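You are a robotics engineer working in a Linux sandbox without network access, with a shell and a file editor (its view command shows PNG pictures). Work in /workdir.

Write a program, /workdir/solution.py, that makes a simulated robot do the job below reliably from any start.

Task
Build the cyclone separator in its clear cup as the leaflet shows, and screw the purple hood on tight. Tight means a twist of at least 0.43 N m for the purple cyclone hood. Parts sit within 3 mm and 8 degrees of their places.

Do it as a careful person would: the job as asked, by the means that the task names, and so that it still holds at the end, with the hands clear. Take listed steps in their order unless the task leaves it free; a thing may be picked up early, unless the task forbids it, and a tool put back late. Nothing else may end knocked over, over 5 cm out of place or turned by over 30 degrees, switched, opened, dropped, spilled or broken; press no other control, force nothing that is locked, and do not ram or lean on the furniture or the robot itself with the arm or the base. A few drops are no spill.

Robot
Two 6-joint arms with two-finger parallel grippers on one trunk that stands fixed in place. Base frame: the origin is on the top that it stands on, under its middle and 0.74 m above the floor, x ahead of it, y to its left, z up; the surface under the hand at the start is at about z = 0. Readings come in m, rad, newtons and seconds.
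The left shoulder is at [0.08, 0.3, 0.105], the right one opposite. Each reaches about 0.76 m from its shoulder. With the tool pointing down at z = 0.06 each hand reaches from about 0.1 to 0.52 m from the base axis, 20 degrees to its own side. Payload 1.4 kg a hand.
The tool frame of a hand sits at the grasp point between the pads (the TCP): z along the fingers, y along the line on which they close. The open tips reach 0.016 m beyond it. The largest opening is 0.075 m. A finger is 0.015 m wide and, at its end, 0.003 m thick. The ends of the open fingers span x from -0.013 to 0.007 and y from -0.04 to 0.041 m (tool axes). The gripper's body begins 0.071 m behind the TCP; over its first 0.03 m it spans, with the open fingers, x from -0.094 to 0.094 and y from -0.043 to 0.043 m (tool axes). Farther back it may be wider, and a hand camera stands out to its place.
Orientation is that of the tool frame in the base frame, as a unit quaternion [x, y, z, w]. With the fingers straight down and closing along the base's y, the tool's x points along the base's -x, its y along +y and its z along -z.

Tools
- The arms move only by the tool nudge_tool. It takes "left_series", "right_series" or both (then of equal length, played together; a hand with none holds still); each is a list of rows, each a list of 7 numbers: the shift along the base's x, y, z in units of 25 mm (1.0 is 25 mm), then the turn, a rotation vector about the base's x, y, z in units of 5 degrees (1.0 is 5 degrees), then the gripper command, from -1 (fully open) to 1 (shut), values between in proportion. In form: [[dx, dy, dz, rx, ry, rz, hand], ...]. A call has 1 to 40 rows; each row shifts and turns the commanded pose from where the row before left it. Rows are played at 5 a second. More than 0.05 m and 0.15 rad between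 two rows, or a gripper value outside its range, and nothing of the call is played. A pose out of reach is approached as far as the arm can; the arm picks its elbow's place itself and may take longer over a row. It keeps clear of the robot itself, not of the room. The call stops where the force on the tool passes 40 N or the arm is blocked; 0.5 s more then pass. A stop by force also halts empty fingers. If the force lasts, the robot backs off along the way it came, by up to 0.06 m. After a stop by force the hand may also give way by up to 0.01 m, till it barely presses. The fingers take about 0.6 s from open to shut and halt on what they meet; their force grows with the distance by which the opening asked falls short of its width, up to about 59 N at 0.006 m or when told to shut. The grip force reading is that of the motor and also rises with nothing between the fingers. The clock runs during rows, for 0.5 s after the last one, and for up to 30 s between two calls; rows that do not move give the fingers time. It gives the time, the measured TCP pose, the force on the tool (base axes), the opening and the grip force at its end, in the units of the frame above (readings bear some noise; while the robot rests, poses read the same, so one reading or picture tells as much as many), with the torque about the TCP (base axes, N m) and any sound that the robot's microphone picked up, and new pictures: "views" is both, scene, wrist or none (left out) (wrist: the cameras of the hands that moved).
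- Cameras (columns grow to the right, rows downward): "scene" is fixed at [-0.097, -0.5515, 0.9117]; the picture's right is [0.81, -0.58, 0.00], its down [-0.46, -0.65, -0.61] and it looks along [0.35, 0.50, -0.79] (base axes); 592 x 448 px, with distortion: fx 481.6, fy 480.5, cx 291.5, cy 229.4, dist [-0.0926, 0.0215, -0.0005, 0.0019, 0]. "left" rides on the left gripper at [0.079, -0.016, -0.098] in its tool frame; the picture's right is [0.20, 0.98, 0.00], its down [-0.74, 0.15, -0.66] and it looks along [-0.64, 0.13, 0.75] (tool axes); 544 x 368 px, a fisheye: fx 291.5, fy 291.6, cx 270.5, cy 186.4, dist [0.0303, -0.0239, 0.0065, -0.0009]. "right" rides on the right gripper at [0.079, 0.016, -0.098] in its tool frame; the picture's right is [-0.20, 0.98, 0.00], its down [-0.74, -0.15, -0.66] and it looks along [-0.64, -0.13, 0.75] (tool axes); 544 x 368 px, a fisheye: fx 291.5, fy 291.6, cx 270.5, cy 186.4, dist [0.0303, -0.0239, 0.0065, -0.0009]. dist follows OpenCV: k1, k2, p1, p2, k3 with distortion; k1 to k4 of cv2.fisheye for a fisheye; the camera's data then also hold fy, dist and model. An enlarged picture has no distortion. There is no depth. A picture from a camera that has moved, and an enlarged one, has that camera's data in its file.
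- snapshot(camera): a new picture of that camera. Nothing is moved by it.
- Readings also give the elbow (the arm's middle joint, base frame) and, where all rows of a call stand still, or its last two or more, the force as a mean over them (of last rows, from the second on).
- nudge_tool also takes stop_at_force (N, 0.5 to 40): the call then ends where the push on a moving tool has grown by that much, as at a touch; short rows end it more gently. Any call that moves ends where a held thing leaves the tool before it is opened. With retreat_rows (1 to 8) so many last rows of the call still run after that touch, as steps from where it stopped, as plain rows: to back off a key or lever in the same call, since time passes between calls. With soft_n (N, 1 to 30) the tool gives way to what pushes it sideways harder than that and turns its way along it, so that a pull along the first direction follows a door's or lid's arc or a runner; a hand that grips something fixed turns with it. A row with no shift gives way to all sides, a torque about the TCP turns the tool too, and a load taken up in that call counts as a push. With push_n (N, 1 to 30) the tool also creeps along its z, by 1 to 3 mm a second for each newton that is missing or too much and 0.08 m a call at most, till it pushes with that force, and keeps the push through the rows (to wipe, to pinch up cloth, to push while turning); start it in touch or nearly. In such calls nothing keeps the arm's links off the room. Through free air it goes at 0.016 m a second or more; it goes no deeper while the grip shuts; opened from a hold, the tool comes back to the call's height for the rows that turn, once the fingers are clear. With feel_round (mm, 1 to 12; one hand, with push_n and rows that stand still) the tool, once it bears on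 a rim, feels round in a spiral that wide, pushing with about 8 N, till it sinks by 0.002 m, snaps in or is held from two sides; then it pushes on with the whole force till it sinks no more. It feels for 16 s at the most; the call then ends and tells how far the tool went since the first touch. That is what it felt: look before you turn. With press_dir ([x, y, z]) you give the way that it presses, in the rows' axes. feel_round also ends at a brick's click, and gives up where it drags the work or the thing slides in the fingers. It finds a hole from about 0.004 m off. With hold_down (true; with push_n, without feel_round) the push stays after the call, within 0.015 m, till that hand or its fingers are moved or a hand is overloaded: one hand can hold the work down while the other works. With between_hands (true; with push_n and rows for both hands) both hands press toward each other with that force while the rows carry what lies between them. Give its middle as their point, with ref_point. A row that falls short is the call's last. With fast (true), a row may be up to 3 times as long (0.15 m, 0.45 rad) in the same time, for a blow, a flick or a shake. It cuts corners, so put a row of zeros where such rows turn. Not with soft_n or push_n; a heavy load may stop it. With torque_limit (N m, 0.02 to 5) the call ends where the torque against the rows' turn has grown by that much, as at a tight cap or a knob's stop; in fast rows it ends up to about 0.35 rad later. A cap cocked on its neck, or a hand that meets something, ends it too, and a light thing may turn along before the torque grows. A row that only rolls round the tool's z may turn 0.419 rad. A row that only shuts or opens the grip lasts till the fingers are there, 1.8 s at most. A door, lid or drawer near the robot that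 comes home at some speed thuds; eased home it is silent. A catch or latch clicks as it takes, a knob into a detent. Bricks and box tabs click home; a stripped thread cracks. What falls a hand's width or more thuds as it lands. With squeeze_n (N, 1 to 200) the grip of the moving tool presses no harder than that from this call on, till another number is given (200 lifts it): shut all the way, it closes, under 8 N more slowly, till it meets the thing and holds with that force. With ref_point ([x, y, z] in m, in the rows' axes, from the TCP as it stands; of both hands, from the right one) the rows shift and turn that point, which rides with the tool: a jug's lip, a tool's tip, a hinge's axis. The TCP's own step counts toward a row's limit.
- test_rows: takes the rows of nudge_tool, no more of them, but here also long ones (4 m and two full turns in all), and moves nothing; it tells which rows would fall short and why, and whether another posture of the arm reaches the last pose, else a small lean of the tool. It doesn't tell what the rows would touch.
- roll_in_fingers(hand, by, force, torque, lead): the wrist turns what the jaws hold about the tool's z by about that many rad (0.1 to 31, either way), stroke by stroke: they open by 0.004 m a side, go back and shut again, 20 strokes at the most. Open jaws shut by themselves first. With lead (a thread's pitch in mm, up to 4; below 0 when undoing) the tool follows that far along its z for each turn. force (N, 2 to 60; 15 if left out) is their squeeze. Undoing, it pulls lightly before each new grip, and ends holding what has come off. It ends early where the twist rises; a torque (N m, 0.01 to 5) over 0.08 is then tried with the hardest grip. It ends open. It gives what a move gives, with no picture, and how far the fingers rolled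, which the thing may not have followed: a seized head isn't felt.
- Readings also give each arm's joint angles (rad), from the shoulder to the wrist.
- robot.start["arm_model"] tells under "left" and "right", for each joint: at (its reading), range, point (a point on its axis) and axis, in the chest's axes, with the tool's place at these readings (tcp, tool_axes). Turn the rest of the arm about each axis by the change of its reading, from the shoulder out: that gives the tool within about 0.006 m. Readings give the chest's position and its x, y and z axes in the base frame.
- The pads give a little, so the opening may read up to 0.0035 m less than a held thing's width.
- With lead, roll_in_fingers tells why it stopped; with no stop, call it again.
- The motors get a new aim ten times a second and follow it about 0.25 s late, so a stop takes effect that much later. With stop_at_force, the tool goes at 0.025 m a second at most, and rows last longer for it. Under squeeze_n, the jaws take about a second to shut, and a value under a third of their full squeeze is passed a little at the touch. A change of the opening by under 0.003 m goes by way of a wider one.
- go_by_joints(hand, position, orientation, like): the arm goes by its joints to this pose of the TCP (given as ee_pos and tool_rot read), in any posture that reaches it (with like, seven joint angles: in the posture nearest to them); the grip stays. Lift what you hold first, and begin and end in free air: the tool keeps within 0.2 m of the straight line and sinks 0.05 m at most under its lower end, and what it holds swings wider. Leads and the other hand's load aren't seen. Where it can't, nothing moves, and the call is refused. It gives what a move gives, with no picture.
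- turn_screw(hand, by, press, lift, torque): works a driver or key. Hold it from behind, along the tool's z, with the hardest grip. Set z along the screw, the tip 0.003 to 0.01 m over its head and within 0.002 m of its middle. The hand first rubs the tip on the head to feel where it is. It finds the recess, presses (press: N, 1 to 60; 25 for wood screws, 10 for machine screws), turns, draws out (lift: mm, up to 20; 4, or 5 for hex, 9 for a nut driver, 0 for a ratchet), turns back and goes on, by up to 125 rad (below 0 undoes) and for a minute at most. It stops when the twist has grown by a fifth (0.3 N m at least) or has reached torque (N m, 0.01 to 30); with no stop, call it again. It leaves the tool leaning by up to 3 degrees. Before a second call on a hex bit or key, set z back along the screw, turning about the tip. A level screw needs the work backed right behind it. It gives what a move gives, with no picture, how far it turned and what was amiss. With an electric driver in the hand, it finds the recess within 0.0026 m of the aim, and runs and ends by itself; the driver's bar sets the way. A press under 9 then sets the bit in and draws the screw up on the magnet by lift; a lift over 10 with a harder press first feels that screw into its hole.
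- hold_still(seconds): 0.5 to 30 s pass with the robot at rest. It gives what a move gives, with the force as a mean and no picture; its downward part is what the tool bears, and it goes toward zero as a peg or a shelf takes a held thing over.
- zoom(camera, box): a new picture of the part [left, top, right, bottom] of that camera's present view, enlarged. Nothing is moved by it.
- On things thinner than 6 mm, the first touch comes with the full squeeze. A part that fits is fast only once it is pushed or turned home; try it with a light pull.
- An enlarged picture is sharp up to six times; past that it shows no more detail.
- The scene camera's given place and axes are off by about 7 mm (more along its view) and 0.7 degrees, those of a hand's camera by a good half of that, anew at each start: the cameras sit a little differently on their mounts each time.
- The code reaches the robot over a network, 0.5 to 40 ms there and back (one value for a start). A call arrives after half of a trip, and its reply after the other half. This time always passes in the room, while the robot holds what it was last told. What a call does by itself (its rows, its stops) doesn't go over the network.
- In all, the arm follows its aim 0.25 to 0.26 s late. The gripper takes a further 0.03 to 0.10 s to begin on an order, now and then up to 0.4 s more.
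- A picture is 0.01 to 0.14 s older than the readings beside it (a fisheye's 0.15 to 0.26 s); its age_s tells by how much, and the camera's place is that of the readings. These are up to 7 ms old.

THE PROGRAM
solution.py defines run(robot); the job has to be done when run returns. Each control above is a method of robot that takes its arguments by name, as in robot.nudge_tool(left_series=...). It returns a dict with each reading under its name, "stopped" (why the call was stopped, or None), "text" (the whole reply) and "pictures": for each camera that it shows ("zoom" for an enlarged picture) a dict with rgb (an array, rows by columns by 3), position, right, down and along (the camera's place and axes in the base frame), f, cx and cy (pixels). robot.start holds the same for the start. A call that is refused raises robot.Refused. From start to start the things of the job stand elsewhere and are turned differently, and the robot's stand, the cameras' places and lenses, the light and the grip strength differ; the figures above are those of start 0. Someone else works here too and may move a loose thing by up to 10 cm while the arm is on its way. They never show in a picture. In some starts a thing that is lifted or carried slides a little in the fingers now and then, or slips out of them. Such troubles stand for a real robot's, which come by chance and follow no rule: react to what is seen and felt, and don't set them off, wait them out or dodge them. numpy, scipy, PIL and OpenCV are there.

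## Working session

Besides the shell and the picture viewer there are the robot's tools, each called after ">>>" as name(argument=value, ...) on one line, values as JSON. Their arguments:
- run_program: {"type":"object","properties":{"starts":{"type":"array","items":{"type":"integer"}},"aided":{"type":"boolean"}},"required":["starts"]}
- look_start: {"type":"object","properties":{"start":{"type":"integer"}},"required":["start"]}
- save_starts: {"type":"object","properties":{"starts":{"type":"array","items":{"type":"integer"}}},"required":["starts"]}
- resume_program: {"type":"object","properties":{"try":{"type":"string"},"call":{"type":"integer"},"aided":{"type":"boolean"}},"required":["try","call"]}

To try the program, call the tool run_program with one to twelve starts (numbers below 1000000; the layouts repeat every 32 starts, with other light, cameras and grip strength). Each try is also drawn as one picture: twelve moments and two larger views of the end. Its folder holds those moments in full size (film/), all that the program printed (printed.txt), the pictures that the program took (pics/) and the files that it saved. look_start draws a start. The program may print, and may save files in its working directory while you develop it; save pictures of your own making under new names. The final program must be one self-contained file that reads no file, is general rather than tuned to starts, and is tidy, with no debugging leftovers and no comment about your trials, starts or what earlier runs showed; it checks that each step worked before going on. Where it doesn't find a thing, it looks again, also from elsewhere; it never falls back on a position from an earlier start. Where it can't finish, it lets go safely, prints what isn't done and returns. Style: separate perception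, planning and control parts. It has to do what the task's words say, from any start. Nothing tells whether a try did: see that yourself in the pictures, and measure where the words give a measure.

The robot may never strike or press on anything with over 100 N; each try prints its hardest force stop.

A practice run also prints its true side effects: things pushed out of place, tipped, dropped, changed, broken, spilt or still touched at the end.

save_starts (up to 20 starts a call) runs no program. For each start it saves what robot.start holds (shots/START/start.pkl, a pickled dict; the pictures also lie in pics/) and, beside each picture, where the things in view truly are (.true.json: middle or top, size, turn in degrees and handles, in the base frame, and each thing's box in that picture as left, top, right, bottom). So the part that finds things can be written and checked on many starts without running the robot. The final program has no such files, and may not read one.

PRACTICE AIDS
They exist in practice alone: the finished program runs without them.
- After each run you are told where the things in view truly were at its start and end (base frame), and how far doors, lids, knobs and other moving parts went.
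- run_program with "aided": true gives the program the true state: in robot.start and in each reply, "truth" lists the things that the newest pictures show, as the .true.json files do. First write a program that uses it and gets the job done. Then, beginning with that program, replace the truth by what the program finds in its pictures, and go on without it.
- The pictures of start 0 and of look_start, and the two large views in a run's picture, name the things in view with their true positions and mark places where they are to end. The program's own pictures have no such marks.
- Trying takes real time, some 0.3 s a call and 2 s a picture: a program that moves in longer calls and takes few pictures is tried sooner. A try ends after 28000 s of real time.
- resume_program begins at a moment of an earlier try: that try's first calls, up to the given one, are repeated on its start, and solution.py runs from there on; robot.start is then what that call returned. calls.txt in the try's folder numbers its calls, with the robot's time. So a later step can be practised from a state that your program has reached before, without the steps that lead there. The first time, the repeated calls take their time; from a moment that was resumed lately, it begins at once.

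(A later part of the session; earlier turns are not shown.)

```bash
cd /workdir; cat src/c1_views.py; cat src/c2_finding.py
```

```text
# =============================================================================
# Perception: pictures
# =============================================================================

# Log red/green, log blue/green and log brightness against the table: means, then spreads.
COLOURS = {
    "table": ((0, 0, 0), (0.04, 0.04, 0.45)),
    "grey": ((0.11, -0.05, -0.4), (0.05, 0.06, 0.6)),
    "black": ((0.11, -0.04, -1.2), (0.08, 0.08, 0.45)),
    "charcoal": ((0.16, -0.06, -0.65), (0.06, 0.06, 0.35)),
    "white": ((0.19, -0.13, 0.5), (0.07, 0.07, 0.25)),
    "wood": ((0.39, -0.46, -0.05), (0.08, 0.1, 0.4)),
    "yellow": ((0.4, -1.25, -0.4), (0.12, 0.3, 0.7)),
    "orange": ((0.87, -0.8, -0.3), (0.18, 0.3, 0.5)),
    "blue": ((-0.33, 0.41, -0.35), (0.13, 0.13, 0.4)),
    "purple": ((0.53, 0.57, -0.6), (0.17, 0.2, 0.5)),
}


def tints(rgb):
    red, green, blue = np.moveaxis(np.log(rgb + 6), -1, 0)
    return np.stack([red - green, blue - green, (red + green + blue) / 3], -1)


class Lens:
    """Maps points in a camera's own frame to pixels."""

    def __init__(self, picture):
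        self.height, self.width = picture["rgb"].shape[:2]
        self.focal = np.array([picture["f"], picture.get("fy", picture["f"])])
        self.centre = np.array([picture["cx"], picture["cy"]])
        self.model, self.dist = picture.get("model"), picture.get("dist")

    def pixels(self, points):
        flat, depth = points[..., :2], points[..., 2:]
        if self.model == "fisheye":
            r = norm(flat, axis=-1, keepdims=True) + 1e-12
            angle = np.minimum(np.arctan2(r, depth), 1.6)
            flat = flat / r * angle * np.polyval([*self.dist[::-1], 1], angle ** 2)
        else:
            flat = flat / np.maximum(depth, 1e-4)
            if self.model:
                k1, k2, p1, p2, k3 = self.dist
                x, y = flat[..., :1], flat[..., 1:]
                r2 = x * x + y * y
                flat = (flat * (np.polyval([k3, k2, k1, 1], r2) + 2 * p1 * y + 2 * p2 * x)
                        + r2 * (p2, p1))
        return flat * self.focal + self.centre

    def inside(self, pixels, border=3):
        return ((pixels > border) & (pixels < np.subtract((self.width, self.height), border + 1))
                ).all(-1)

    def box_round(self, points, least):
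        """A square box inside the picture that holds as many of the points as it can."""
        size = np.array([self.width, self.height])
        pixels = np.clip(self.pixels(points), 0, size)
        low, high = pixels.min(0), pixels.max(0)
        half = np.clip((high - low).max() / 2 + 4, least / 2, size.min() / 2)
        middle = np.clip((low + high) / 2, half, size - half)
        return [int(value) for value in (*(middle - half), *(middle + half))]


def reported_pose(picture):
    return frame([picture["right"], picture["down"], picture["along"]], picture["position"])


class View:
    """A picture, its camera's pose, and which of its pixels the robot covers."""

    def __init__(self, picture, pose, covers):
        self.lens, self.pose, self.rgb = Lens(picture), pose, picture["rgb"]
        self.covered = np.zeros(self.rgb.shape[:2], np.uint8)
        self.table_tint, self.likenesses = None, {}
        for balls in covers:
            self.cover(balls)

    def cover(self, balls):
        centres = apply(inv(self.pose), balls[:, :3])
        ahead = centres[:, 2] > balls[:, 3] + 0.01
        if ahead.any():
            sphere = np.vstack([circle(1.08, 8), circle(0.75, 4, 0.75), circle(0.75, 4, -0.75)])
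            outline = self.lens.pixels(centres[ahead, None] + balls[ahead, 3:, None] * sphere)
            hull = cv2.convexHull(np.clip(outline, -9000, 9000).reshape(-1, 2).astype(np.int32))
            cv2.fillConvexPoly(self.covered, hull, 1)
            cv2.polylines(self.covered, [hull], True, 1, 5)

    def project(self, points):
        return self.lens.pixels((points - place(self.pose)) @ self.pose[:3, :3])

    def scale(self, point):
        """Pixels to the metre at that point."""
        return self.lens.focal[0] / norm(point - place(self.pose), axis=-1)

    def index(self, pixels):
        rounded = np.clip(pixels + 0.5, 0, (self.lens.width - 1, self.lens.height - 1)).astype(int)
        return rounded[..., 1], rounded[..., 0]

    def shows(self, points):
        pixels = self.project(points)
        return self.lens.inside(pixels) & (self.covered[self.index(pixels)] == 0)

    def unhidden(self, points, things):
        """Which of the points (n x 3) are in view with none of the things before them."""
        seen, eye = self.shows(points), place(self.pose)
        rays = points - eye
        for thing in things:
            shape, middle = thing.kind.shape, thing.middle - eye
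            along = np.clip(rays @ middle / (rays * rays).sum(1), 0, 1)
            near = seen & (norm(rays * along[:, None] - middle, axis=1) < shape.size)
            if near.any():
                local = apply(inv(thing.pose), np.vstack([eye, points[near]]))
                seen[near] = ~shape.hides(local[1:], local[0])
        return seen

    @cached_property
    def smooth(self):
        return cv2.GaussianBlur(self.rgb.astype(np.float32), (0, 0), 0.7)

    def measure_table(self, points):
        """The table's tint, taken as that of the bluer among these points; None if few show."""
        points = points[self.shows(points)]
        if len(points) < 100:
            return None
        found = tints(self.smooth[self.index(self.project(points))])
        low, high = np.percentile(found[:, 0], (10, 35))
        return np.median(found[(found[:, 0] >= low) & (found[:, 0] <= high)], 0)

    def likeness(self, colour, points):
        """How much the picture has that colour at the points, and which of them it shows."""
        if colour not in self.likenesses:
            seen = tints(self.smooth[::2, ::2]) - self.table_tint
            like, table = (np.exp(-0.5 * (((seen - mean) / spread) ** 2).sum(-1))
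                           for mean, spread in (COLOURS[colour], COLOURS["table"]))
            self.likenesses[colour] = (like / (like + table + 0.04)).astype(np.float16)
        pixels = self.project(points)
        rows, columns = self.index(pixels)
        shown = self.lens.inside(pixels) & (self.covered[rows, columns] == 0)
        return self.likenesses[colour][rows // 2, columns // 2] * shown, shown

    @cached_property
    def edge_maps(self):
        """For twelve directions, how much of an edge lies near each pixel (half size)."""
        image = cv2.GaussianBlur(self.smooth, (0, 0), 0.8)
        dx, dy = (cv2.Sobel(image, cv2.CV_32F, i, 1 - i) / 4 for i in (1, 0))
        xx, xy, yy, level = (cv2.resize(values.sum(2), None, None, 0.5, 0.5, cv2.INTER_AREA)
                             for values in (dx * dx, dx * dy, dy * dy, image / 3))
        strength = (xx + yy) / (level + 40) ** 2
        strength /= strength + 0.08 ** 2
        angle = np.arctan2(2 * xy, xx - yy) / 2
        maps = []
        for direction in np.arange(12, dtype=np.float32) * np.pi / 12:
            near = cv2.GaussianBlur(strength * np.cos(angle - direction) ** 12, (0, 0), 0.9)
            maps.append(1.5 * (near - 0.7 * cv2.blur(near, (15, 15))))
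        return np.array(maps, np.float16)

    def edge_score(self, pixels, normals):
        """How well each set of pixels lies on edges that run across the normals."""
        direction = np.round(np.arctan2(normals[:, 1], normals[:, 0]) / (np.pi / 12)).astype(int)
        rows, columns = self.index(pixels)
        usable = self.lens.inside(pixels) & (self.covered[rows, columns] == 0)
        _, height, width = self.edge_maps.shape
        values = self.edge_maps[direction % 12, np.minimum(rows // 2, height - 1),
                                np.minimum(columns // 2, width - 1)]
        return (values * usable).sum(-1, dtype=float)

    def edges_across(self, pixels, normals, width):
        """Offsets along each normal of the four strongest edges, and their strengths."""
        offsets = np.arange(-width - 2, width + 3.0)
        spots = pixels[:, None] + normals[:, None] * offsets[:, None]
        sideways = normals[:, None, ::-1] * (1.2, -1.2)
        colours = sum(cv2.remap(self.smooth, (spots + k * sideways).astype(np.float32), None,
                                cv2.INTER_CUBIC, borderMode=cv2.BORDER_REPLICATE)
                      for k in (-1, 0, 1)) / 3
        slope = norm(colours[:, 2:] - colours[:, :-2], axis=2)
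        before, here, after = slope[:, :-2], slope[:, 1:-1], slope[:, 2:]
        exact = offsets[2:-2] + (before - after) / 2 / np.minimum(before - 2 * here + after, -1e-6)
        contrast = here / (colours[:, 2:-2].mean(2) + 40)
        peak = (here > before) & (here >= after) & (contrast > 0.025)
        strength = peak * contrast ** 2 / (contrast ** 2 + 0.08 ** 2)
        best = np.argsort(-strength, axis=1)[:, :4]
        return np.take_along_axis(exact, best, 1), np.take_along_axis(strength, best, 1)


# =============================================================================
# Perception: laying the shapes' edges on those in the pictures
# =============================================================================

class Outline:
    """The edge points of some things that one view should show."""

    def __init__(self, view, things, others):
        points, directions = [], []
        for thing in things:
            eye = place(inv(thing.pose) @ view.pose)
            step = min(5 / view.scale(thing.middle), thing.kind.shape.size / 6)
            local, along = thing.kind.shape.edges(eye, max(step, thing.kind.shape.size / 40))
            points.append(apply(thing.pose, local))
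            directions.append(along @ thing.pose[:3, :3].T)
        points, directions = np.vstack(points), np.vstack(directions)
        seen = view.unhidden(points, [*things, *others])
        self.view, self.points = view, points[seen]
        self.pixels = view.project(self.points)
        tangents = view.project(self.points + 1e-4 * directions[seen]) - self.pixels
        self.normals = tangents[:, ::-1] * (-1, 1) / (norm(tangents, axis=1, keepdims=True) + 1e-12)

    def search(self, width):
        self.offsets, self.strengths = self.view.edges_across(self.pixels, self.normals, width)

    def compare(self, motion, centre, spread):
        """For each moved point: its distance to an edge, a weight, and a Jacobian row."""
        points = apply(motion, self.points)
        moved = ((self.view.project(points + 1e-5 * np.eye(4, 3, -1)[:, None]) - self.pixels)
                 * self.normals).sum(-1)
        misses = self.offsets - moved[0][:, None]
        weights = self.strengths * np.exp(-0.5 * (misses / spread) ** 2)
        total = weights.sum(1) + 1e-12
        sure = np.minimum(1, 1.5 * (weights * self.strengths).sum(1) / total)
        slopes = (moved[1:] - moved[0]).T / 1e-5
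        return ((weights * misses).sum(1) / total, sure * total / (total + 0.15),
                np.c_[slopes, np.cross(points - centre, slopes)])


@dataclass
class Fit:
    pose: np.ndarray            # where the first of the things turned out to be
    motion: np.ndarray          # what moves them all there
    support: float = 0.0        # the share of their edges that was found
    count: int = 0              # how many edge points were in view
    information: np.ndarray = field(default_factory=lambda: np.zeros((6, 6)))


def outlines(views, things, others, motion):
    moved = [thing.at(motion @ thing.pose) for thing in things]
    found = (Outline(view, moved, others) for view in views)
    return [outline for outline in found if len(outline.points) >= 8]


def refine(views, things, others, centre, doubt, motion, widths=(6, 3)):
    """Improves a motion of the things; doubt is the covariance of a twist round centre."""
    trust, anchor = inv(doubt), shift(*centre)
    for width in widths:
        seen, start = outlines(views, things, others, motion), motion
        if not seen:
            return Fit(things[0].pose, np.eye(4))
        for outline in seen:
            outline.search(width)
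        for spread in np.geomspace(width / 2, max(width / 5, 0.7), 4):
            pivot = place(motion @ anchor)
            rows = [outline.compare(motion @ inv(start), pivot, spread) for outline in seen]
            misses, weights, jacobian = map(np.concatenate, zip(*rows))
            weighted = jacobian.T * weights / spread ** 2 / max(1, weights.sum() / 60)
            information = weighted @ jacobian
            pull = weighted @ misses - trust @ gap(motion @ anchor, anchor)
            motion = twist(np.linalg.solve(information + trust, pull), pivot) @ motion
    return Fit(motion @ things[0].pose, motion, weights.mean(), len(weights), information)


def promising(views, things, others, motions, count):
    """The few distinct motions that put most edges of the things on edges in the views."""
    seen = outlines(views, things, others, np.eye(4))
    scores, total = np.zeros(len(motions)), sum(len(outline.points) for outline in seen)
    for outline in seen:
        some = slice(None, None, 1 + total * len(motions) // 500000)
        pixels = outline.view.project(apply(motions, outline.points[some]))
        scores += some.step * outline.view.edge_score(pixels, outline.normals[some]) / (total + 20)
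    if seen:
        probe = seen[0].view.project(apply(motions, seen[0].points[::len(seen[0].points) // 8]))
        for _ in range(count):
            best = scores.argmax()
            if np.isfinite(scores[best]):
                yield scores[best], motions[best]
            scores[norm(probe - probe[best], axis=2).max(1) < 6] = -np.inf


def align(views, options, others, doubt, trials, centre=None, tries=2):
    """Finds which option (a list of things) matches the views best, and how it must move.

    The trials are twists to start from; they and the doubt are about the centre,
    or about the middle of an option's first thing.
    """
    starts = []
    for things in options:
        pivot = things[0].middle if centre is None else centre
        starts += [(score, things, pivot, motion) for score, motion
                   in promising(views, things, others, twist(trials, pivot), tries)]
    starts.sort(key=lambda start: -start[0])
    fits = [refine(views, things, others, pivot, doubt, motion)
            for _, things, pivot, motion in starts[:tries]]
    return max(fits, key=lambda fit: fit.support * fit.count / (fit.count + 20),
               default=Fit(options[0][0].pose, np.eye(4)))


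def doubts(*sigmas, axes=np.eye(4)):
    """The covariance of a twist from six spreads (mm, degrees) along the given axes."""
    root = np.kron(np.eye(2), axes[:3, :3]) * np.array(sigmas) * np.repeat([MM, DEG], 3)
    return root @ root.T


def trial_twists(x=(0,), y=(0,), z=(0,), about_x=(0,), about_y=(0,), about_z=(0,), axes=np.eye(4)):
    """All combinations of shifts (mm) and turns (degrees) along the given axes."""
    steps = np.c_[tuple(grid(x, y, z, about_x, about_y, about_z))] * np.repeat([MM, DEG], 3)
    return (steps.reshape(-1, 3) @ axes[:3, :3].T).reshape(-1, 6)


# =============================================================================
# Perception: finding and measuring things
# =============================================================================

SURE = 0.55     # the edge support from which a fit is believed


def table_points(centre, half_x, half_y, step):
    x, y = grid(centre[0] + span(half_x, step), centre[1] + span(half_y, step))
    return np.c_[x, y, np.zeros(len(x))]


def colour_share(views, kind, points, hiders=None):
    """How much of the kind's colour the views show at each set of points, and how many show."""
    like, shown = 0.0, 0.0
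    for view in views:
        values, seen = view.likeness(kind.colour, points)
        if hiders is not None:
            seen = view.unhidden(points, hiders)
        like, shown = like + (values * seen).sum(-1, dtype=float), shown + seen.sum(-1)
    return like / (shown + 0.2 * points.shape[-2]), shown / points.shape[-2]


def colour_peaks(views, kind, region, taken, lying):
    """Places in the region (centre, half sizes) that have the kind's colour, best first."""
    size = kind.shape.size
    places = table_points(*region, np.clip(size / 7, 0.005, 0.02))
    points = kind.dabs
    if lying:
        points = dabs((kind.shape.radius / MM / 2, kind.shape.radius / MM))
    places = places[np.any([view.shows(places + points.mean(0)) for view in views], 0)]
    for thing in taken:
        places = places[thing.distance(places + (0, 0, 0.008)) > 0.7 * kind.shape.radius]
    share = colour_share(views, kind, places[:, None] + points)[0]
    while len(share) and share.max() > 0.2:
        best = places[share.argmax()]
        yield best
        share[norm(places - best, axis=1) < max(0.6 * size, 0.018)] = 0


def resting_poses(kind, spot, lying):
    """The ways that a thing may rest on the table at the spot."""
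    if lying:
        slope, foot = kind.lying
        middle = kind.shape.middle[2]
        return (shift(*spot) @ rz(np.arange(0, 360, 15) * DEG)
                @ shift(-middle * np.sin(slope * DEG), 0, foot * MM) @ ry(slope * DEG))
    yaws = span(np.pi / 2 if kind is STAND else 30 * DEG, 15 * DEG) if kind.period else [0]
    return shift(*spot) @ rz(yaws)


def best_views(views, thing, others, count=3):
    """The views that show most of the thing, and largest."""
    points = apply(thing.pose, thing.kind.dabs)
    worth = [view.unhidden(points, others).mean() ** 2 * min(view.scale(thing.middle), 1500)
             for view in views]
    return [views[i] for i in np.argsort(worth)[::-1][:count] if worth[i] > 0.3 * max(worth)]


def fit_on_table(views, kind, spot, others, lying):
    """The resting pose near the spot that matches best, and how well (0 to 1)."""
    options = [[Thing(kind, pose)] for pose in resting_poses(kind, spot, lying)]
    views = best_views(views, options[0][0], others, 2 if lying else 3)
    if not views:
        return None, 0.0
    reach = np.clip(kind.shape.size / MM * 0.3, 16 if lying else 10, 45)
    shifts = span(reach, max(2, reach / 10))
    turns = span(5, 2.5 if kind.shape.size > 0.08 else 5) if kind.period else (0,)
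    fit = align(views, options, others, doubts(30, 30, 1.5, 0.5, 0.5, 15),
                trial_twists(shifts, shifts, about_z=turns), tries=3)
    share = colour_share(views, kind, apply(fit.pose, kind.dabs), others)[0]
    return fit.pose, fit.support * min(1, 0.4 + share) * fit.count / (fit.count + 6)


def collide(a, b):
    return min(a.distance(b.hull).min(), b.distance(a.hull).min(),
               b.distance(a.middle[None])[0]) < -0.004


def find(views, kind, count, region, others):
    """Up to so many things of the kind on the table, none of them where the others are."""
    found = []
    for lying in (False, True) if kind.lying else (False,):
        doubtful = []
        peaks = colour_peaks(views, kind, region, others + found, lying)
        for spot in itertools.islice(peaks, 2 * count + (2 if lying else 6)):
            if len(found) == count:
                return found
            pose, score = fit_on_table(views, kind, spot, others + found, lying)
            if score > SURE + 0.1:
                if not any(collide(Thing(kind, pose), thing) for thing in others + found):
                    found.append(Thing(kind, pose))
            elif score > SURE:
                doubtful.append((score, Thing(kind, pose)))
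        for _, thing in sorted(doubtful, key=lambda pair: -pair[0]):
            if len(found) < count and not any(collide(thing, other) for other in others + found):
                found.append(thing)
    return found


def has_left(view, thing, others):
    """Whether the view shows the thing's place, and the thing is not there."""
    share, shown = colour_share([view], thing.kind, apply(thing.pose, thing.kind.dabs), others)
    return shown > 0.6 and share < 0.25


def measure_loose(view, thing, others):
    """Where a thing on the table appears in a close view."""
    level = tilt(thing.pose) < 45 * DEG
    turns = span(9, 3) if thing.kind.period or not level else (0,)
    shifts = span(14, 1)
    return align([view], [[thing]], others, doubts(15, 15, 3, 0.8, 0.8, 10),
                 trial_twists(shifts, shifts, span(4, 2), about_z=turns), tries=3)


def measure_held(view, thing, others, tool):
    """Where a part in the fingers appears; it may have slid and swung between the pads."""
    options = [[thing.at(twist(np.r_[0, 0, 0, tool[:3, 1] * swing], place(tool)) @ thing.pose)]
               for swing in span(16, 8) * DEG]
    trials = trial_twists(span(8, 1), span(3, 1), span(9, 1.5), about_y=span(3, 3), axes=tool)
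    near = align([view], [[thing]], others, doubts(3, 2, 3, 2, 3, 2, axes=tool), trials,
                 place(tool))
    if near.support > SURE + 0.1:
        return near
    far = align([view], options, others, doubts(8, 4, 8, 4, 6, 4, axes=tool), trials,
                place(tool), tries=4)
    return far if far.support > near.support + 0.04 else near


def measure_seated(views, thing, others):
    """Where a part in the assembly appears; it may sit high or askew."""
    turns = span(4, 4)
    trials = trial_twists(span(5, 1), span(5, 1), (-1.5, 0, 1.5, 3, 5, 7), turns, turns)
    return align(views, [[thing]], others, doubts(4, 4, 4, 3, 3, 4), trials, tries=3)


def measure_assembly(view, fixed, others):
    """How far from its believed place the assembly appears in a hand camera's view."""
    shifts = span(6, 0.75)
    fit = align([view], [fixed], others, doubts(2, 2, 2, 0.35, 0.35, 0.35),
                trial_twists(shifts, shifts, span(3, 1.5), axes=view.pose), place(view.pose))
    return fit if fit.support > SURE - 0.1 and fit.count > 25 else Fit(fixed[0].pose, np.eye(4))


def measure_camera(view, jig, others, doubt):
    """The true pose of a camera that is within doubt (degrees) of where it is thought to be."""
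    turns = span(doubt, doubt / 20)
    trials = trial_twists(z=span(2 * doubt, 2 * doubt), about_x=turns, about_y=turns,
                          about_z=span(0.6 * doubt, 0.2 * doubt), axes=view.pose)
    fit = align([view], [[jig]], others, doubts(30, 30, 30, 6, 6, 6), trials, place(view.pose), 3)
    fit = refine([view], [jig], others, place(view.pose), doubts(30, 30, 30, 6, 6, 6), fit.motion)
    return inv(fit.motion) @ view.pose, fit


def measure_tcp(pictures, mount):
    """Where the grasp point lies in a hand camera's frame, from pictures of the open fingers."""
    views = [View(picture, mount, []) for picture in pictures]
    shifts = span(10, 1)
    fit = align(views, [[Thing(OPEN_FINGERS, np.eye(4))]], [], doubts(5, 5, 5, 0.5, 0.5, 0.5),
                trial_twists(shifts, shifts, span(10, 2)), place(mount))
    return place(inv(mount) @ fit.motion) if fit.support > SURE else None


# =============================================================================
# Perception: calibrating an arm
# =============================================================================

ERROR_SPREAD = np.r_[np.array([0.8, 0.8, 0.8, 3.5, 2, 3]) * DEG, np.array([22, 22, 12]) * MM,
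                     np.array([0.5, 0.5, 0.1]) * DEG, [4 * MM] * 3, [0.4 * DEG] * 3]
JOINT_NOISE = np.array([0.14, 0.06, 0.06, 0.1, 0.1, 0.15]) * DEG


def camera_slopes(model, joints):
    """How the camera's pose changes with each of the model's errors."""
    camera = model.camera(joints)
    return np.stack([gap(model.changed(step).camera(joints), camera) / 1e-5
                     for step in 1e-5 * np.eye(18)], -1)


def sighting_noise(slopes):
    loose = slopes[..., :6] * JOINT_NOISE
    return loose @ loose.swapaxes(-1, -2) + doubts(0.5, 0.5, 0.5, 0.1, 0.1, 0.1)


class Calibration:
    """Fits an arm's errors to the poses at which its camera was seen to be."""

    def __init__(self, model):
        self.model = model
        self.covariance = np.diag(ERROR_SPREAD ** 2)
        self.sightings = []
        self.tcp = None

    def add(self, joints, camera, information):
        self.sightings.append((joints, camera, inv(information + inv(doubts(30, 30, 30, 6, 6, 6)))))
        self.solve()

    def solve(self):
        joints, cameras, covariances = map(np.array, zip(*self.sightings))
        for _ in range(5):
            slopes = camera_slopes(self.model, joints)
            misses = gap(cameras, self.model.camera(joints))
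            trust = inv(covariances + sighting_noise(slopes))
            oddness = np.einsum("ni,nij,nj->n", misses, trust, misses)
            trust /= np.maximum(1, oddness / max(20, 3 * np.median(oddness)))[:, None, None] ** 2
            information = (np.einsum("nia,nij,njb->ab", slopes, trust, slopes)
                           + np.diag(ERROR_SPREAD ** -2))
            pull = (np.einsum("nia,nij,nj->a", slopes, trust, misses)
                    - self.model.errors / ERROR_SPREAD ** 2)
            if self.tcp is not None:
                now = place(inv(self.model.mount))
                slope = np.array([place(inv(self.model.changed(step).mount)) - now
                                  for step in 1e-5 * np.eye(18)]) / 1e-5
                information += slope @ slope.T / (0.5 * MM) ** 2
                pull += slope @ (self.tcp - now) / (0.5 * MM) ** 2
            self.covariance = inv(information)
            self.model = self.model.changed(self.covariance @ pull)

    def doubt(self, joints):
        """The expected error of the camera's aim, in degrees."""
        slopes = camera_slopes(self.model, joints)
        spread = np.diag(slopes @ self.covariance @ slopes.T)
        return np.sqrt(spread[:3].sum() / 0.3 ** 2 + spread[3:].sum()) / DEG

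    def gain(self, joints):
        """How much a sighting from each posture would tell."""
        slopes = camera_slopes(self.model, joints)
        expected = slopes @ self.covariance @ slopes.swapaxes(-1, -2)
        return np.linalg.slogdet(np.eye(6) + expected @ inv(sighting_noise(slopes)))[1]
```

```bash
cd /workdir; cat src/d_planning.py; cat dev/lib.py dev/truthlib.py
```

```text
# =============================================================================
# Planning: clearance and paths
# =============================================================================

ROOMY = 0.05        # clearances above this are all the same
TIGHT = 0.003       # the least clearance that is allowed
BERTH = 0.025       # the clearance wanted on the way
ROW_TIME = 0.2


@dataclass
class Load:
    """A part in the fingers, with its pose in the tool frame."""
    thing: Thing
    pose: np.ndarray


class Space:
    """All that one arm has to keep clear of."""

    def __init__(self, model, things, other_arm):
        self.model, self.things, self.other_arm = model, things, other_arm

    def clearance(self, joints, opening, load=None, target=None):
        """The least distance to anything, for each set of joint angles.

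        With a target the hand is at work on it: the fingers may touch it, and
        may come closer to the table and the assembly, which are known best.
        """
        upper, *_, tool = self.model.links(joints)
        fingers = moved_balls(tool, finger_balls(opening))
        links, hand = np.split(arm_balls(self.model, joints), [sum(map(len, LINK_BALLS))], 1)
        if load:
            hull = load.thing.kind.shape.hull
            carried = moved_balls(tool @ load.pose, np.c_[hull, np.zeros(len(hull))])
            hand = np.concatenate([hand, carried], 1)
        leeway = 3 if target else 1
        found = [leeway * (fingers[..., 2] - fingers[..., 3]).min(1) + (target is not None) * BERTH
                 * ((fingers[..., 2] - fingers[..., 3]).min(1) > 0.0015),
                 (hand[..., 2] - hand[..., 3]).min(1)]
        for thing in self.things:
            if load and thing is load.thing:
                continue
            found.append(self.to_thing(thing, hand))
            if thing.kind is not ARM_FOOT:
                found.append(self.to_thing(thing, links))
            if thing is not target:
                found.append(self.to_thing(thing, fingers) * (leeway if thing.fixed else 1))
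        found.append(self.to_balls(hand, moved_balls(upper, LINK_BALLS[0])))
        found.append(self.to_balls(np.concatenate([links, hand, fingers[:, ::6]], 1)[:, ::2],
                                   self.other_arm[None]) - 0.02)
        return np.minimum(np.min(found, 0), ROOMY)

    @staticmethod
    def to_thing(thing, balls):
        reach = thing.kind.shape.size + ROOMY + balls[..., 3]
        near = ((balls[..., :3] - thing.middle) ** 2).sum(-1) < reach ** 2
        distance = np.full(near.shape, np.inf)
        if near.any():
            distance[near] = thing.distance(balls[near][:, :3]) - balls[near][:, 3]
        return distance.min(1)

    @staticmethod
    def to_balls(balls, others):
        a, b = balls[..., :3], others[..., :3]
        square = ((a * a).sum(-1)[:, :, None] + (b * b).sum(-1)[:, None]
                  - 2 * a @ b.swapaxes(1, 2))
        return (np.sqrt(np.abs(square)) - balls[..., 3:] - others[:, None, :, 3]).min((1, 2))


def efforts(model, joints):
    """How long each leg between joint angles is, turns counted as metres too."""
    tools = model.tool(joints)
    steps = gap(tools[1:], tools[:-1])
    return np.max([norm(steps[:, :3], axis=1), 0.33 * norm(steps[:, 3:], axis=1),
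                   0.25 * np.abs(np.diff(joints, axis=0)).max(1)], 0)


def timed(model, corners, speed):
    """Joint angles row by row along the corners, starting and ending gently."""
    dense = np.vstack([np.linspace(a, b, 6)[:-1] for a, b in zip(corners, corners[1:])]
                      + [corners[-1]])
    along = np.r_[0, np.cumsum(efforts(model, dense) + 1e-9)]
    count = int(np.ceil(along[-1] / (speed * ROW_TIME)))
    ticks = np.linspace(0, along[-1], 4 * count + 1)
    even = np.c_[tuple(np.interp(ticks, along, column) for column in dense.T)]
    padded = np.pad(even, ((4, 4), (0, 0)), "edge")
    return np.lib.stride_tricks.sliding_window_view(padded, 5, axis=0).mean(-1)[::4]


def raised(model, joints, random, count=150):
    """Joint angles that lift the hand from here, by various amounts and ways."""
    tool = model.tool(joints)
    out = (place(tool) - model.foot) * (1, 1, 0)
    radius = norm(out)
    rise, pull, lean = random.random((3, count, 1))
    steps = np.c_[rise * (0, 0, 0.22) + pull ** 2 * (0.3 - radius) * out / radius,
                  lean ** 2 * np.cross(out / radius, (0, 0, 1)) * 35 * DEG]
    options = model.solve(twist(steps, place(tool)) @ tool)
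    return np.vstack([joints, options[joint_room(options) > 0.04]])


def routes(space, start, end, opening, load=None, berth=BERTH):
    """Collision-free ways between two postures, as lists of corners, best first."""
    random = np.random.default_rng(0)
    first, second = (raised(space.model, joints, random) for joints in (start, end))
    picks = [(0, 0)] + [(random.integers(len(first)) * (random.random() > 0.2),
                         random.integers(len(second)) * (random.random() > 0.2))
                        for _ in range(120)]
    ways = [np.array([start, first[i], second[j], end]) for i, j in dict.fromkeys(picks)]
    lengths = [efforts(space.model, way).sum() for way in ways]
    at_ends = space.clearance(np.array([start, end]), opening, load)
    least = min(TIGHT * berth / BERTH, at_ends.min() - 0.001)
    found = []
    for index in np.argsort(lengths):
        if len(found) > 2 and lengths[index] > sorted(cost for cost, _ in found)[1]:
            break
        clear = space.clearance(timed(space.model, ways[index], 0.06), opening, load)
        if clear.min() > least:
            crowding = np.maximum(1 - clear / berth, 0) ** 2
            found.append((lengths[index] + 0.4 * crowding.sum(), index))
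    return [ways[index] for _, index in sorted(found)[:4]]


# =============================================================================
# Planning: which hand grips a part how
# =============================================================================

PITCHES = np.arange(-20, 61, 5) * DEG
SPINS = np.arange(24) * 15 * DEG
BACK_OFF = shift(z=-0.045)
LOOK_ABOVE = 0.007
LIFT = 0.025
DETOUR_COST = 12.0


@dataclass
class Spot:
    """Where a part is to be put, and the heights above it that matter on the way."""
    pose: np.ndarray
    entry: float = 0.005
    clear: float = LIFT
    final: bool = False
    period: float = 0.0

    def above(self, height):
        return shift(z=height) @ self.pose


@dataclass
class Move:
    """One pick and place; the grip is the tool's pose in the part's frame."""
    cost: float
    hand: str
    thing: Thing
    grip: np.ndarray
    spot: Spot
    grip_at_spot: np.ndarray = field(repr=False)


def openings(kind):
    """The fingers' opening before they grip a part, and when they let it go."""
    width = kind.width * MM
    return min(width + 0.024, FULL_OPENING), width + 0.011


def grips(kind):
    """Tool poses in the part's frame: a row for each way to hold it, a column for each spin."""
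    pitch, side = grid(PITCHES, (-1, 1) if kind.aside else (0,))
    height = (kind.tips + 5 * np.cos(pitch) + 6.5 * np.abs(np.sin(pitch))) * MM
    ways = shift(0, side * kind.aside * MM, height) @ pointing(0, pitch) @ shift(*-PAD)
    return rz(SPINS) @ ways[:, None]


def posture_cost(space, tools, opening, load=None, target=None):
    """What speaks against each tool pose: tight room, joint limits, a long reach."""
    joints = space.model.solve(tools)
    room = joint_room(joints)
    valid = room > 0.035
    cost = np.full(room.shape, np.inf)
    if valid.any():
        clear = space.clearance(joints[valid], opening, load, target)
        reach = norm((place(tools[valid]) - space.model.foot)[:, :2], axis=1)
        cost[valid] = np.where(clear > TIGHT, (0.02 / np.clip(clear, TIGHT, 0.02)) ** 2 - 1, np.inf)
        cost[valid] += (np.maximum(0.15 / room[valid] - 1, 0) + ((reach - 0.3) / 0.25) ** 2
                        + (joints[valid][:, 5] / (90 * DEG)) ** 2)
    return cost


def worst_cost(space, stages, opening, target):
    """The highest cost over several stages, each checked only where the earlier ones work."""
    cost = np.zeros(stages[0].shape[:-2])
    for tools in stages:
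        cost[joint_room(space.model.solve(tools)) < 0.035] = np.inf
    for tools in stages:
        open_ = np.isfinite(cost)
        cost[open_] = np.maximum(cost[open_], posture_cost(space, tools[open_], opening,
                                                           target=target))
    return cost


def pick_cost(space, thing, pose, grip):
    tools = pose @ grip
    cost = worst_cost(space, [tools, tools @ BACK_OFF, shift(z=LIFT) @ tools],
                      openings(thing.kind)[0], thing)
    pitch = np.arccos(np.clip(-grip[..., 2, 2], -1, 1)) * np.sign(-grip[..., 2, 0])
    level = np.abs(tools[..., 2, 1]) < np.sin(8 * DEG)
    return np.where(level, cost + ((pitch - 22 * DEG) / (20 * DEG)) ** 2, np.inf)


def over_spot(model, kind, spot, grip):
    """The tool with the part over the assembly, leaning it as little as the reach allows."""
    out = (place(spot.pose) - model.foot) * (1, 1, 0)
    axis = np.cross(out / norm(out), (0, 0, 1))
    tools = None
    for lean in np.array([18, 12, 6, 0]) * DEG:
        part = spot.above(spot.clear + kind.shape.radius * np.sin(lean))
        option = twist(np.r_[0, 0, 0, axis * lean], place(part)) @ part @ grip
        fits = joint_room(model.solve(option)) > 0.06
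        tools = option if tools is None else np.where(fits[..., None, None], option, tools)
    return tools


def place_cost(space, thing, spot, grip):
    tools = spot.pose @ grip
    stages = [tools, tools @ BACK_OFF, spot.above(spot.entry + LOOK_ABOVE) @ grip,
              over_spot(space.model, thing.kind, spot, grip)]
    cost = worst_cost(space, stages, openings(thing.kind)[1], thing)
    return np.where(np.abs(tools[..., 2, 1]) < np.sin(20 * DEG), cost, np.inf)


def pairings(period):
    """Which spins at the pick (rows) go with which at the place (columns)."""
    if not period:
        return np.zeros((len(SPINS), len(SPINS)))
    return np.where(np.abs(wrap(SPINS[:, None] - SPINS, period)) < DEG, 0, np.inf)


class MovePlanner:
    """Ranks the ways of bringing parts to spots, in the world as it stands."""

    def __init__(self, spaces):
        self.spaces = spaces
        self.known = {}

    def table(self, cost_of, hand, thing, where):
        key = (cost_of, hand, thing if cost_of is pick_cost else thing.kind, id(where))
            self.known[key] = where, cost_of(self.spaces[hand], thing, where, grips(thing.kind))
        return self.known[key][1]

    def direct(self, thing, spot, start=None, count=12):
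        """The best single moves to the spot, from the part's pose or another start."""
        start = thing.pose if start is None else start
        grip = grips(thing.kind)
        moves = []
        for hand in self.spaces:
            picking = self.table(pick_cost, hand, thing, start)
            if np.isfinite(picking).any():
                placing = self.table(place_cost, hand, thing, spot)
                cost = picking[:, :, None] + placing[:, None] + pairings(spot.period)
                best, ends = cost.min(2), cost.argmin(2)
                for index in np.argsort(best, axis=None)[:count]:
                    way, spin = np.unravel_index(index, best.shape)
                    if np.isfinite(best[way, spin]):
                        moves.append(Move(best[way, spin], hand, thing, grip[way, spin], spot,
                                          grip[way, ends[way, spin]]))
        return sorted(moves, key=lambda move: move.cost)

    def cost(self, thing, spot, start=None):
        return min((move.cost for move in self.direct(thing, spot, start, 1)), default=np.inf)

    def match(self, things, spots):
        """The part and spot to begin with, such that the others remain within reach."""
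        costs = np.minimum([[self.cost(thing, spot) for spot in spots] for thing in things], 100)
        return min(((things[i], spots[j]) for i, j in zip(*linear_sum_assignment(costs))),
                   key=lambda pair: self.cost(*pair))

    def moves(self, thing, spot, stopovers):
        """The first moves toward the spot, best first: direct ones, or to a stopover."""
        moves = self.direct(thing, spot)
        if not moves or moves[0].cost > DETOUR_COST + 6:
            for stopover in stopovers():
                first = self.direct(thing, stopover, count=3)
                onward = self.cost(thing, spot, stopover.pose) if first else np.inf
                for move in first:
                    move.cost += onward + DETOUR_COST
                moves += [move for move in first if np.isfinite(move.cost)]
        return sorted(moves, key=lambda move: move.cost)


def screwing_stroke(spaces, hood):
    """The hand and the grips, in clockwise order, of the best stroke on the hood."""
    yaws = np.arange(72 + 20) * -5 * DEG
    grip = rz(yaws) @ grips(HOOD)[:, :1]
    tools = shift(*place(hood.pose)) @ grip
    best = (np.inf, None, None)
    for hand, space in spaces.items():
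        stages = [tools, shift(z=0.006) @ tools, shift(z=-0.016) @ tools, tools @ BACK_OFF]
        cost = worst_cost(space, stages[:2] + stages[3:], openings(HOOD)[0], hood)
        cost += ((PITCHES[:, None] - 20 * DEG) / (20 * DEG)) ** 2
        for count in (21, 17, 13, 9):
            worst = np.lib.stride_tricks.sliding_window_view(cost, count, axis=1).max(-1)
            way, first = np.unravel_index(worst.argmin(), worst.shape)
            total = worst[way, first] + 100 / count
            if total < best[0]:
                best = (total, hand, grip[way, first:first + count])
    return best[1:]
import sys,json,glob,pickle,time,os
for f in sorted(glob.glob('/workdir/src/[a-e]*.py')): exec(compile(open(f).read(),f,'exec'))
np.set_printoptions(precision=3,suppress=True,linewidth=170)
exec(open('/workdir/dev/truthlib.py').read())
def draw(view,things,others=(),scale=1.5,col=(0,255,0),im=None,mask=True):
    if im is None:
        im=view.rgb.copy()
        if mask: im[view.covered>0]=im[view.covered>0]*0.7+np.array([70,0,0])
        im=cv2.resize(im,None,fx=scale,fy=scale,interpolation=cv2.INTER_CUBIC)
    if things:
        for u,v in Outline(view,things,others).pixels: cv2.circle(im,(int(((u+.5)*scale-.5)*16),int(((v+.5)*scale-.5)*16)),10,col,-1,cv2.LINE_AA,4)
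    return im
def tile(ims,cols,path='/tmp/m.png',scale=1):
    ims=[cv2.resize(i,None,fx=scale,fy=scale,interpolation=cv2.INTER_AREA) for i in ims] if scale!=1 else ims
    h=max(i.shape[0] for i in ims); w=max(i.shape[1] for i in ims); M=np.zeros((h*((len(ims)+cols-1)//cols),w*cols,3),np.uint8)
    for k,i in enumerate(ims): M[k//cols*h:k//cols*h+i.shape[0],k%cols*w:k%cols*w+i.shape[1]]=i
    cv2.imwrite(path,M[...,::-1])
def label(im,t): im=im.copy(); cv2.putText(im,t,(5,18),0,0.55,(0,0,0),3); cv2.putText(im,t,(5,18),0,0.55,(255,255,0),1); return im
def nominal(h):
    s=SIDE[h]; return frame([[0.2028*s,0.9792,0],[-0.7385,0.153*s,-0.657],[-0.643,0.1333*s,0.754]],(0.079,-0.016*s,-0.098))
def q6(r,h): return np.array(r[h+'_joint angles'])[[0,1,3,4,5,6]]
def mmdeg(v): return np.round(np.asarray(v)*np.repeat([1000,1/DEG],3),1)
KIND={k.name.split()[-1]:k for k in BUILD_ORDER+[STAND,LEAFLET]}; KIND['cup']=JIG
def from_truth(ts):
    out=[]
    for t in ts:
        n=t['name'].split()[-1]
        if n not in KIND or (n=='leaflet' and 'cyclone' not in t['name']): continue
        k=KIND[n]; x,y,z=t['centre']; yaw=t['yaw']*DEG
        if k is JIG: T=shift(x-0.016,y)
        elif k is STAND: T=shift(x,y)@rz(yaw+np.pi/2)
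        elif k is LEAFLET: T=shift(x-0.0965,y)
        elif t['tilt']>60: T=shift(x,y,0.0095)@rz(yaw)@ry(77*DEG)@shift(z=-0.027)
        else: T=shift(x,y,t['foot_top_z'][0])@rz(yaw)
        out.append(Thing(k,T,k is JIG))
    return out
def truth_things(s):
    import glob,json
    seen={}
    for f in glob.glob(f'/workdir/shots/{s}/pics/*.true.json'):
        for t in json.load(open(f))['things']: seen[(t['name'],*t['centre'])]=t
    ts=list(seen.values())
    if not any('cup' in t['name'] for t in ts):
        c=[t for t in ts if 'cover' in t['name']][0]; ts.append(dict(name='cup',centre=[c['centre'][0]-0.118,c['centre'][1]-0.555,0],yaw=0))
    return from_truth(ts)
```

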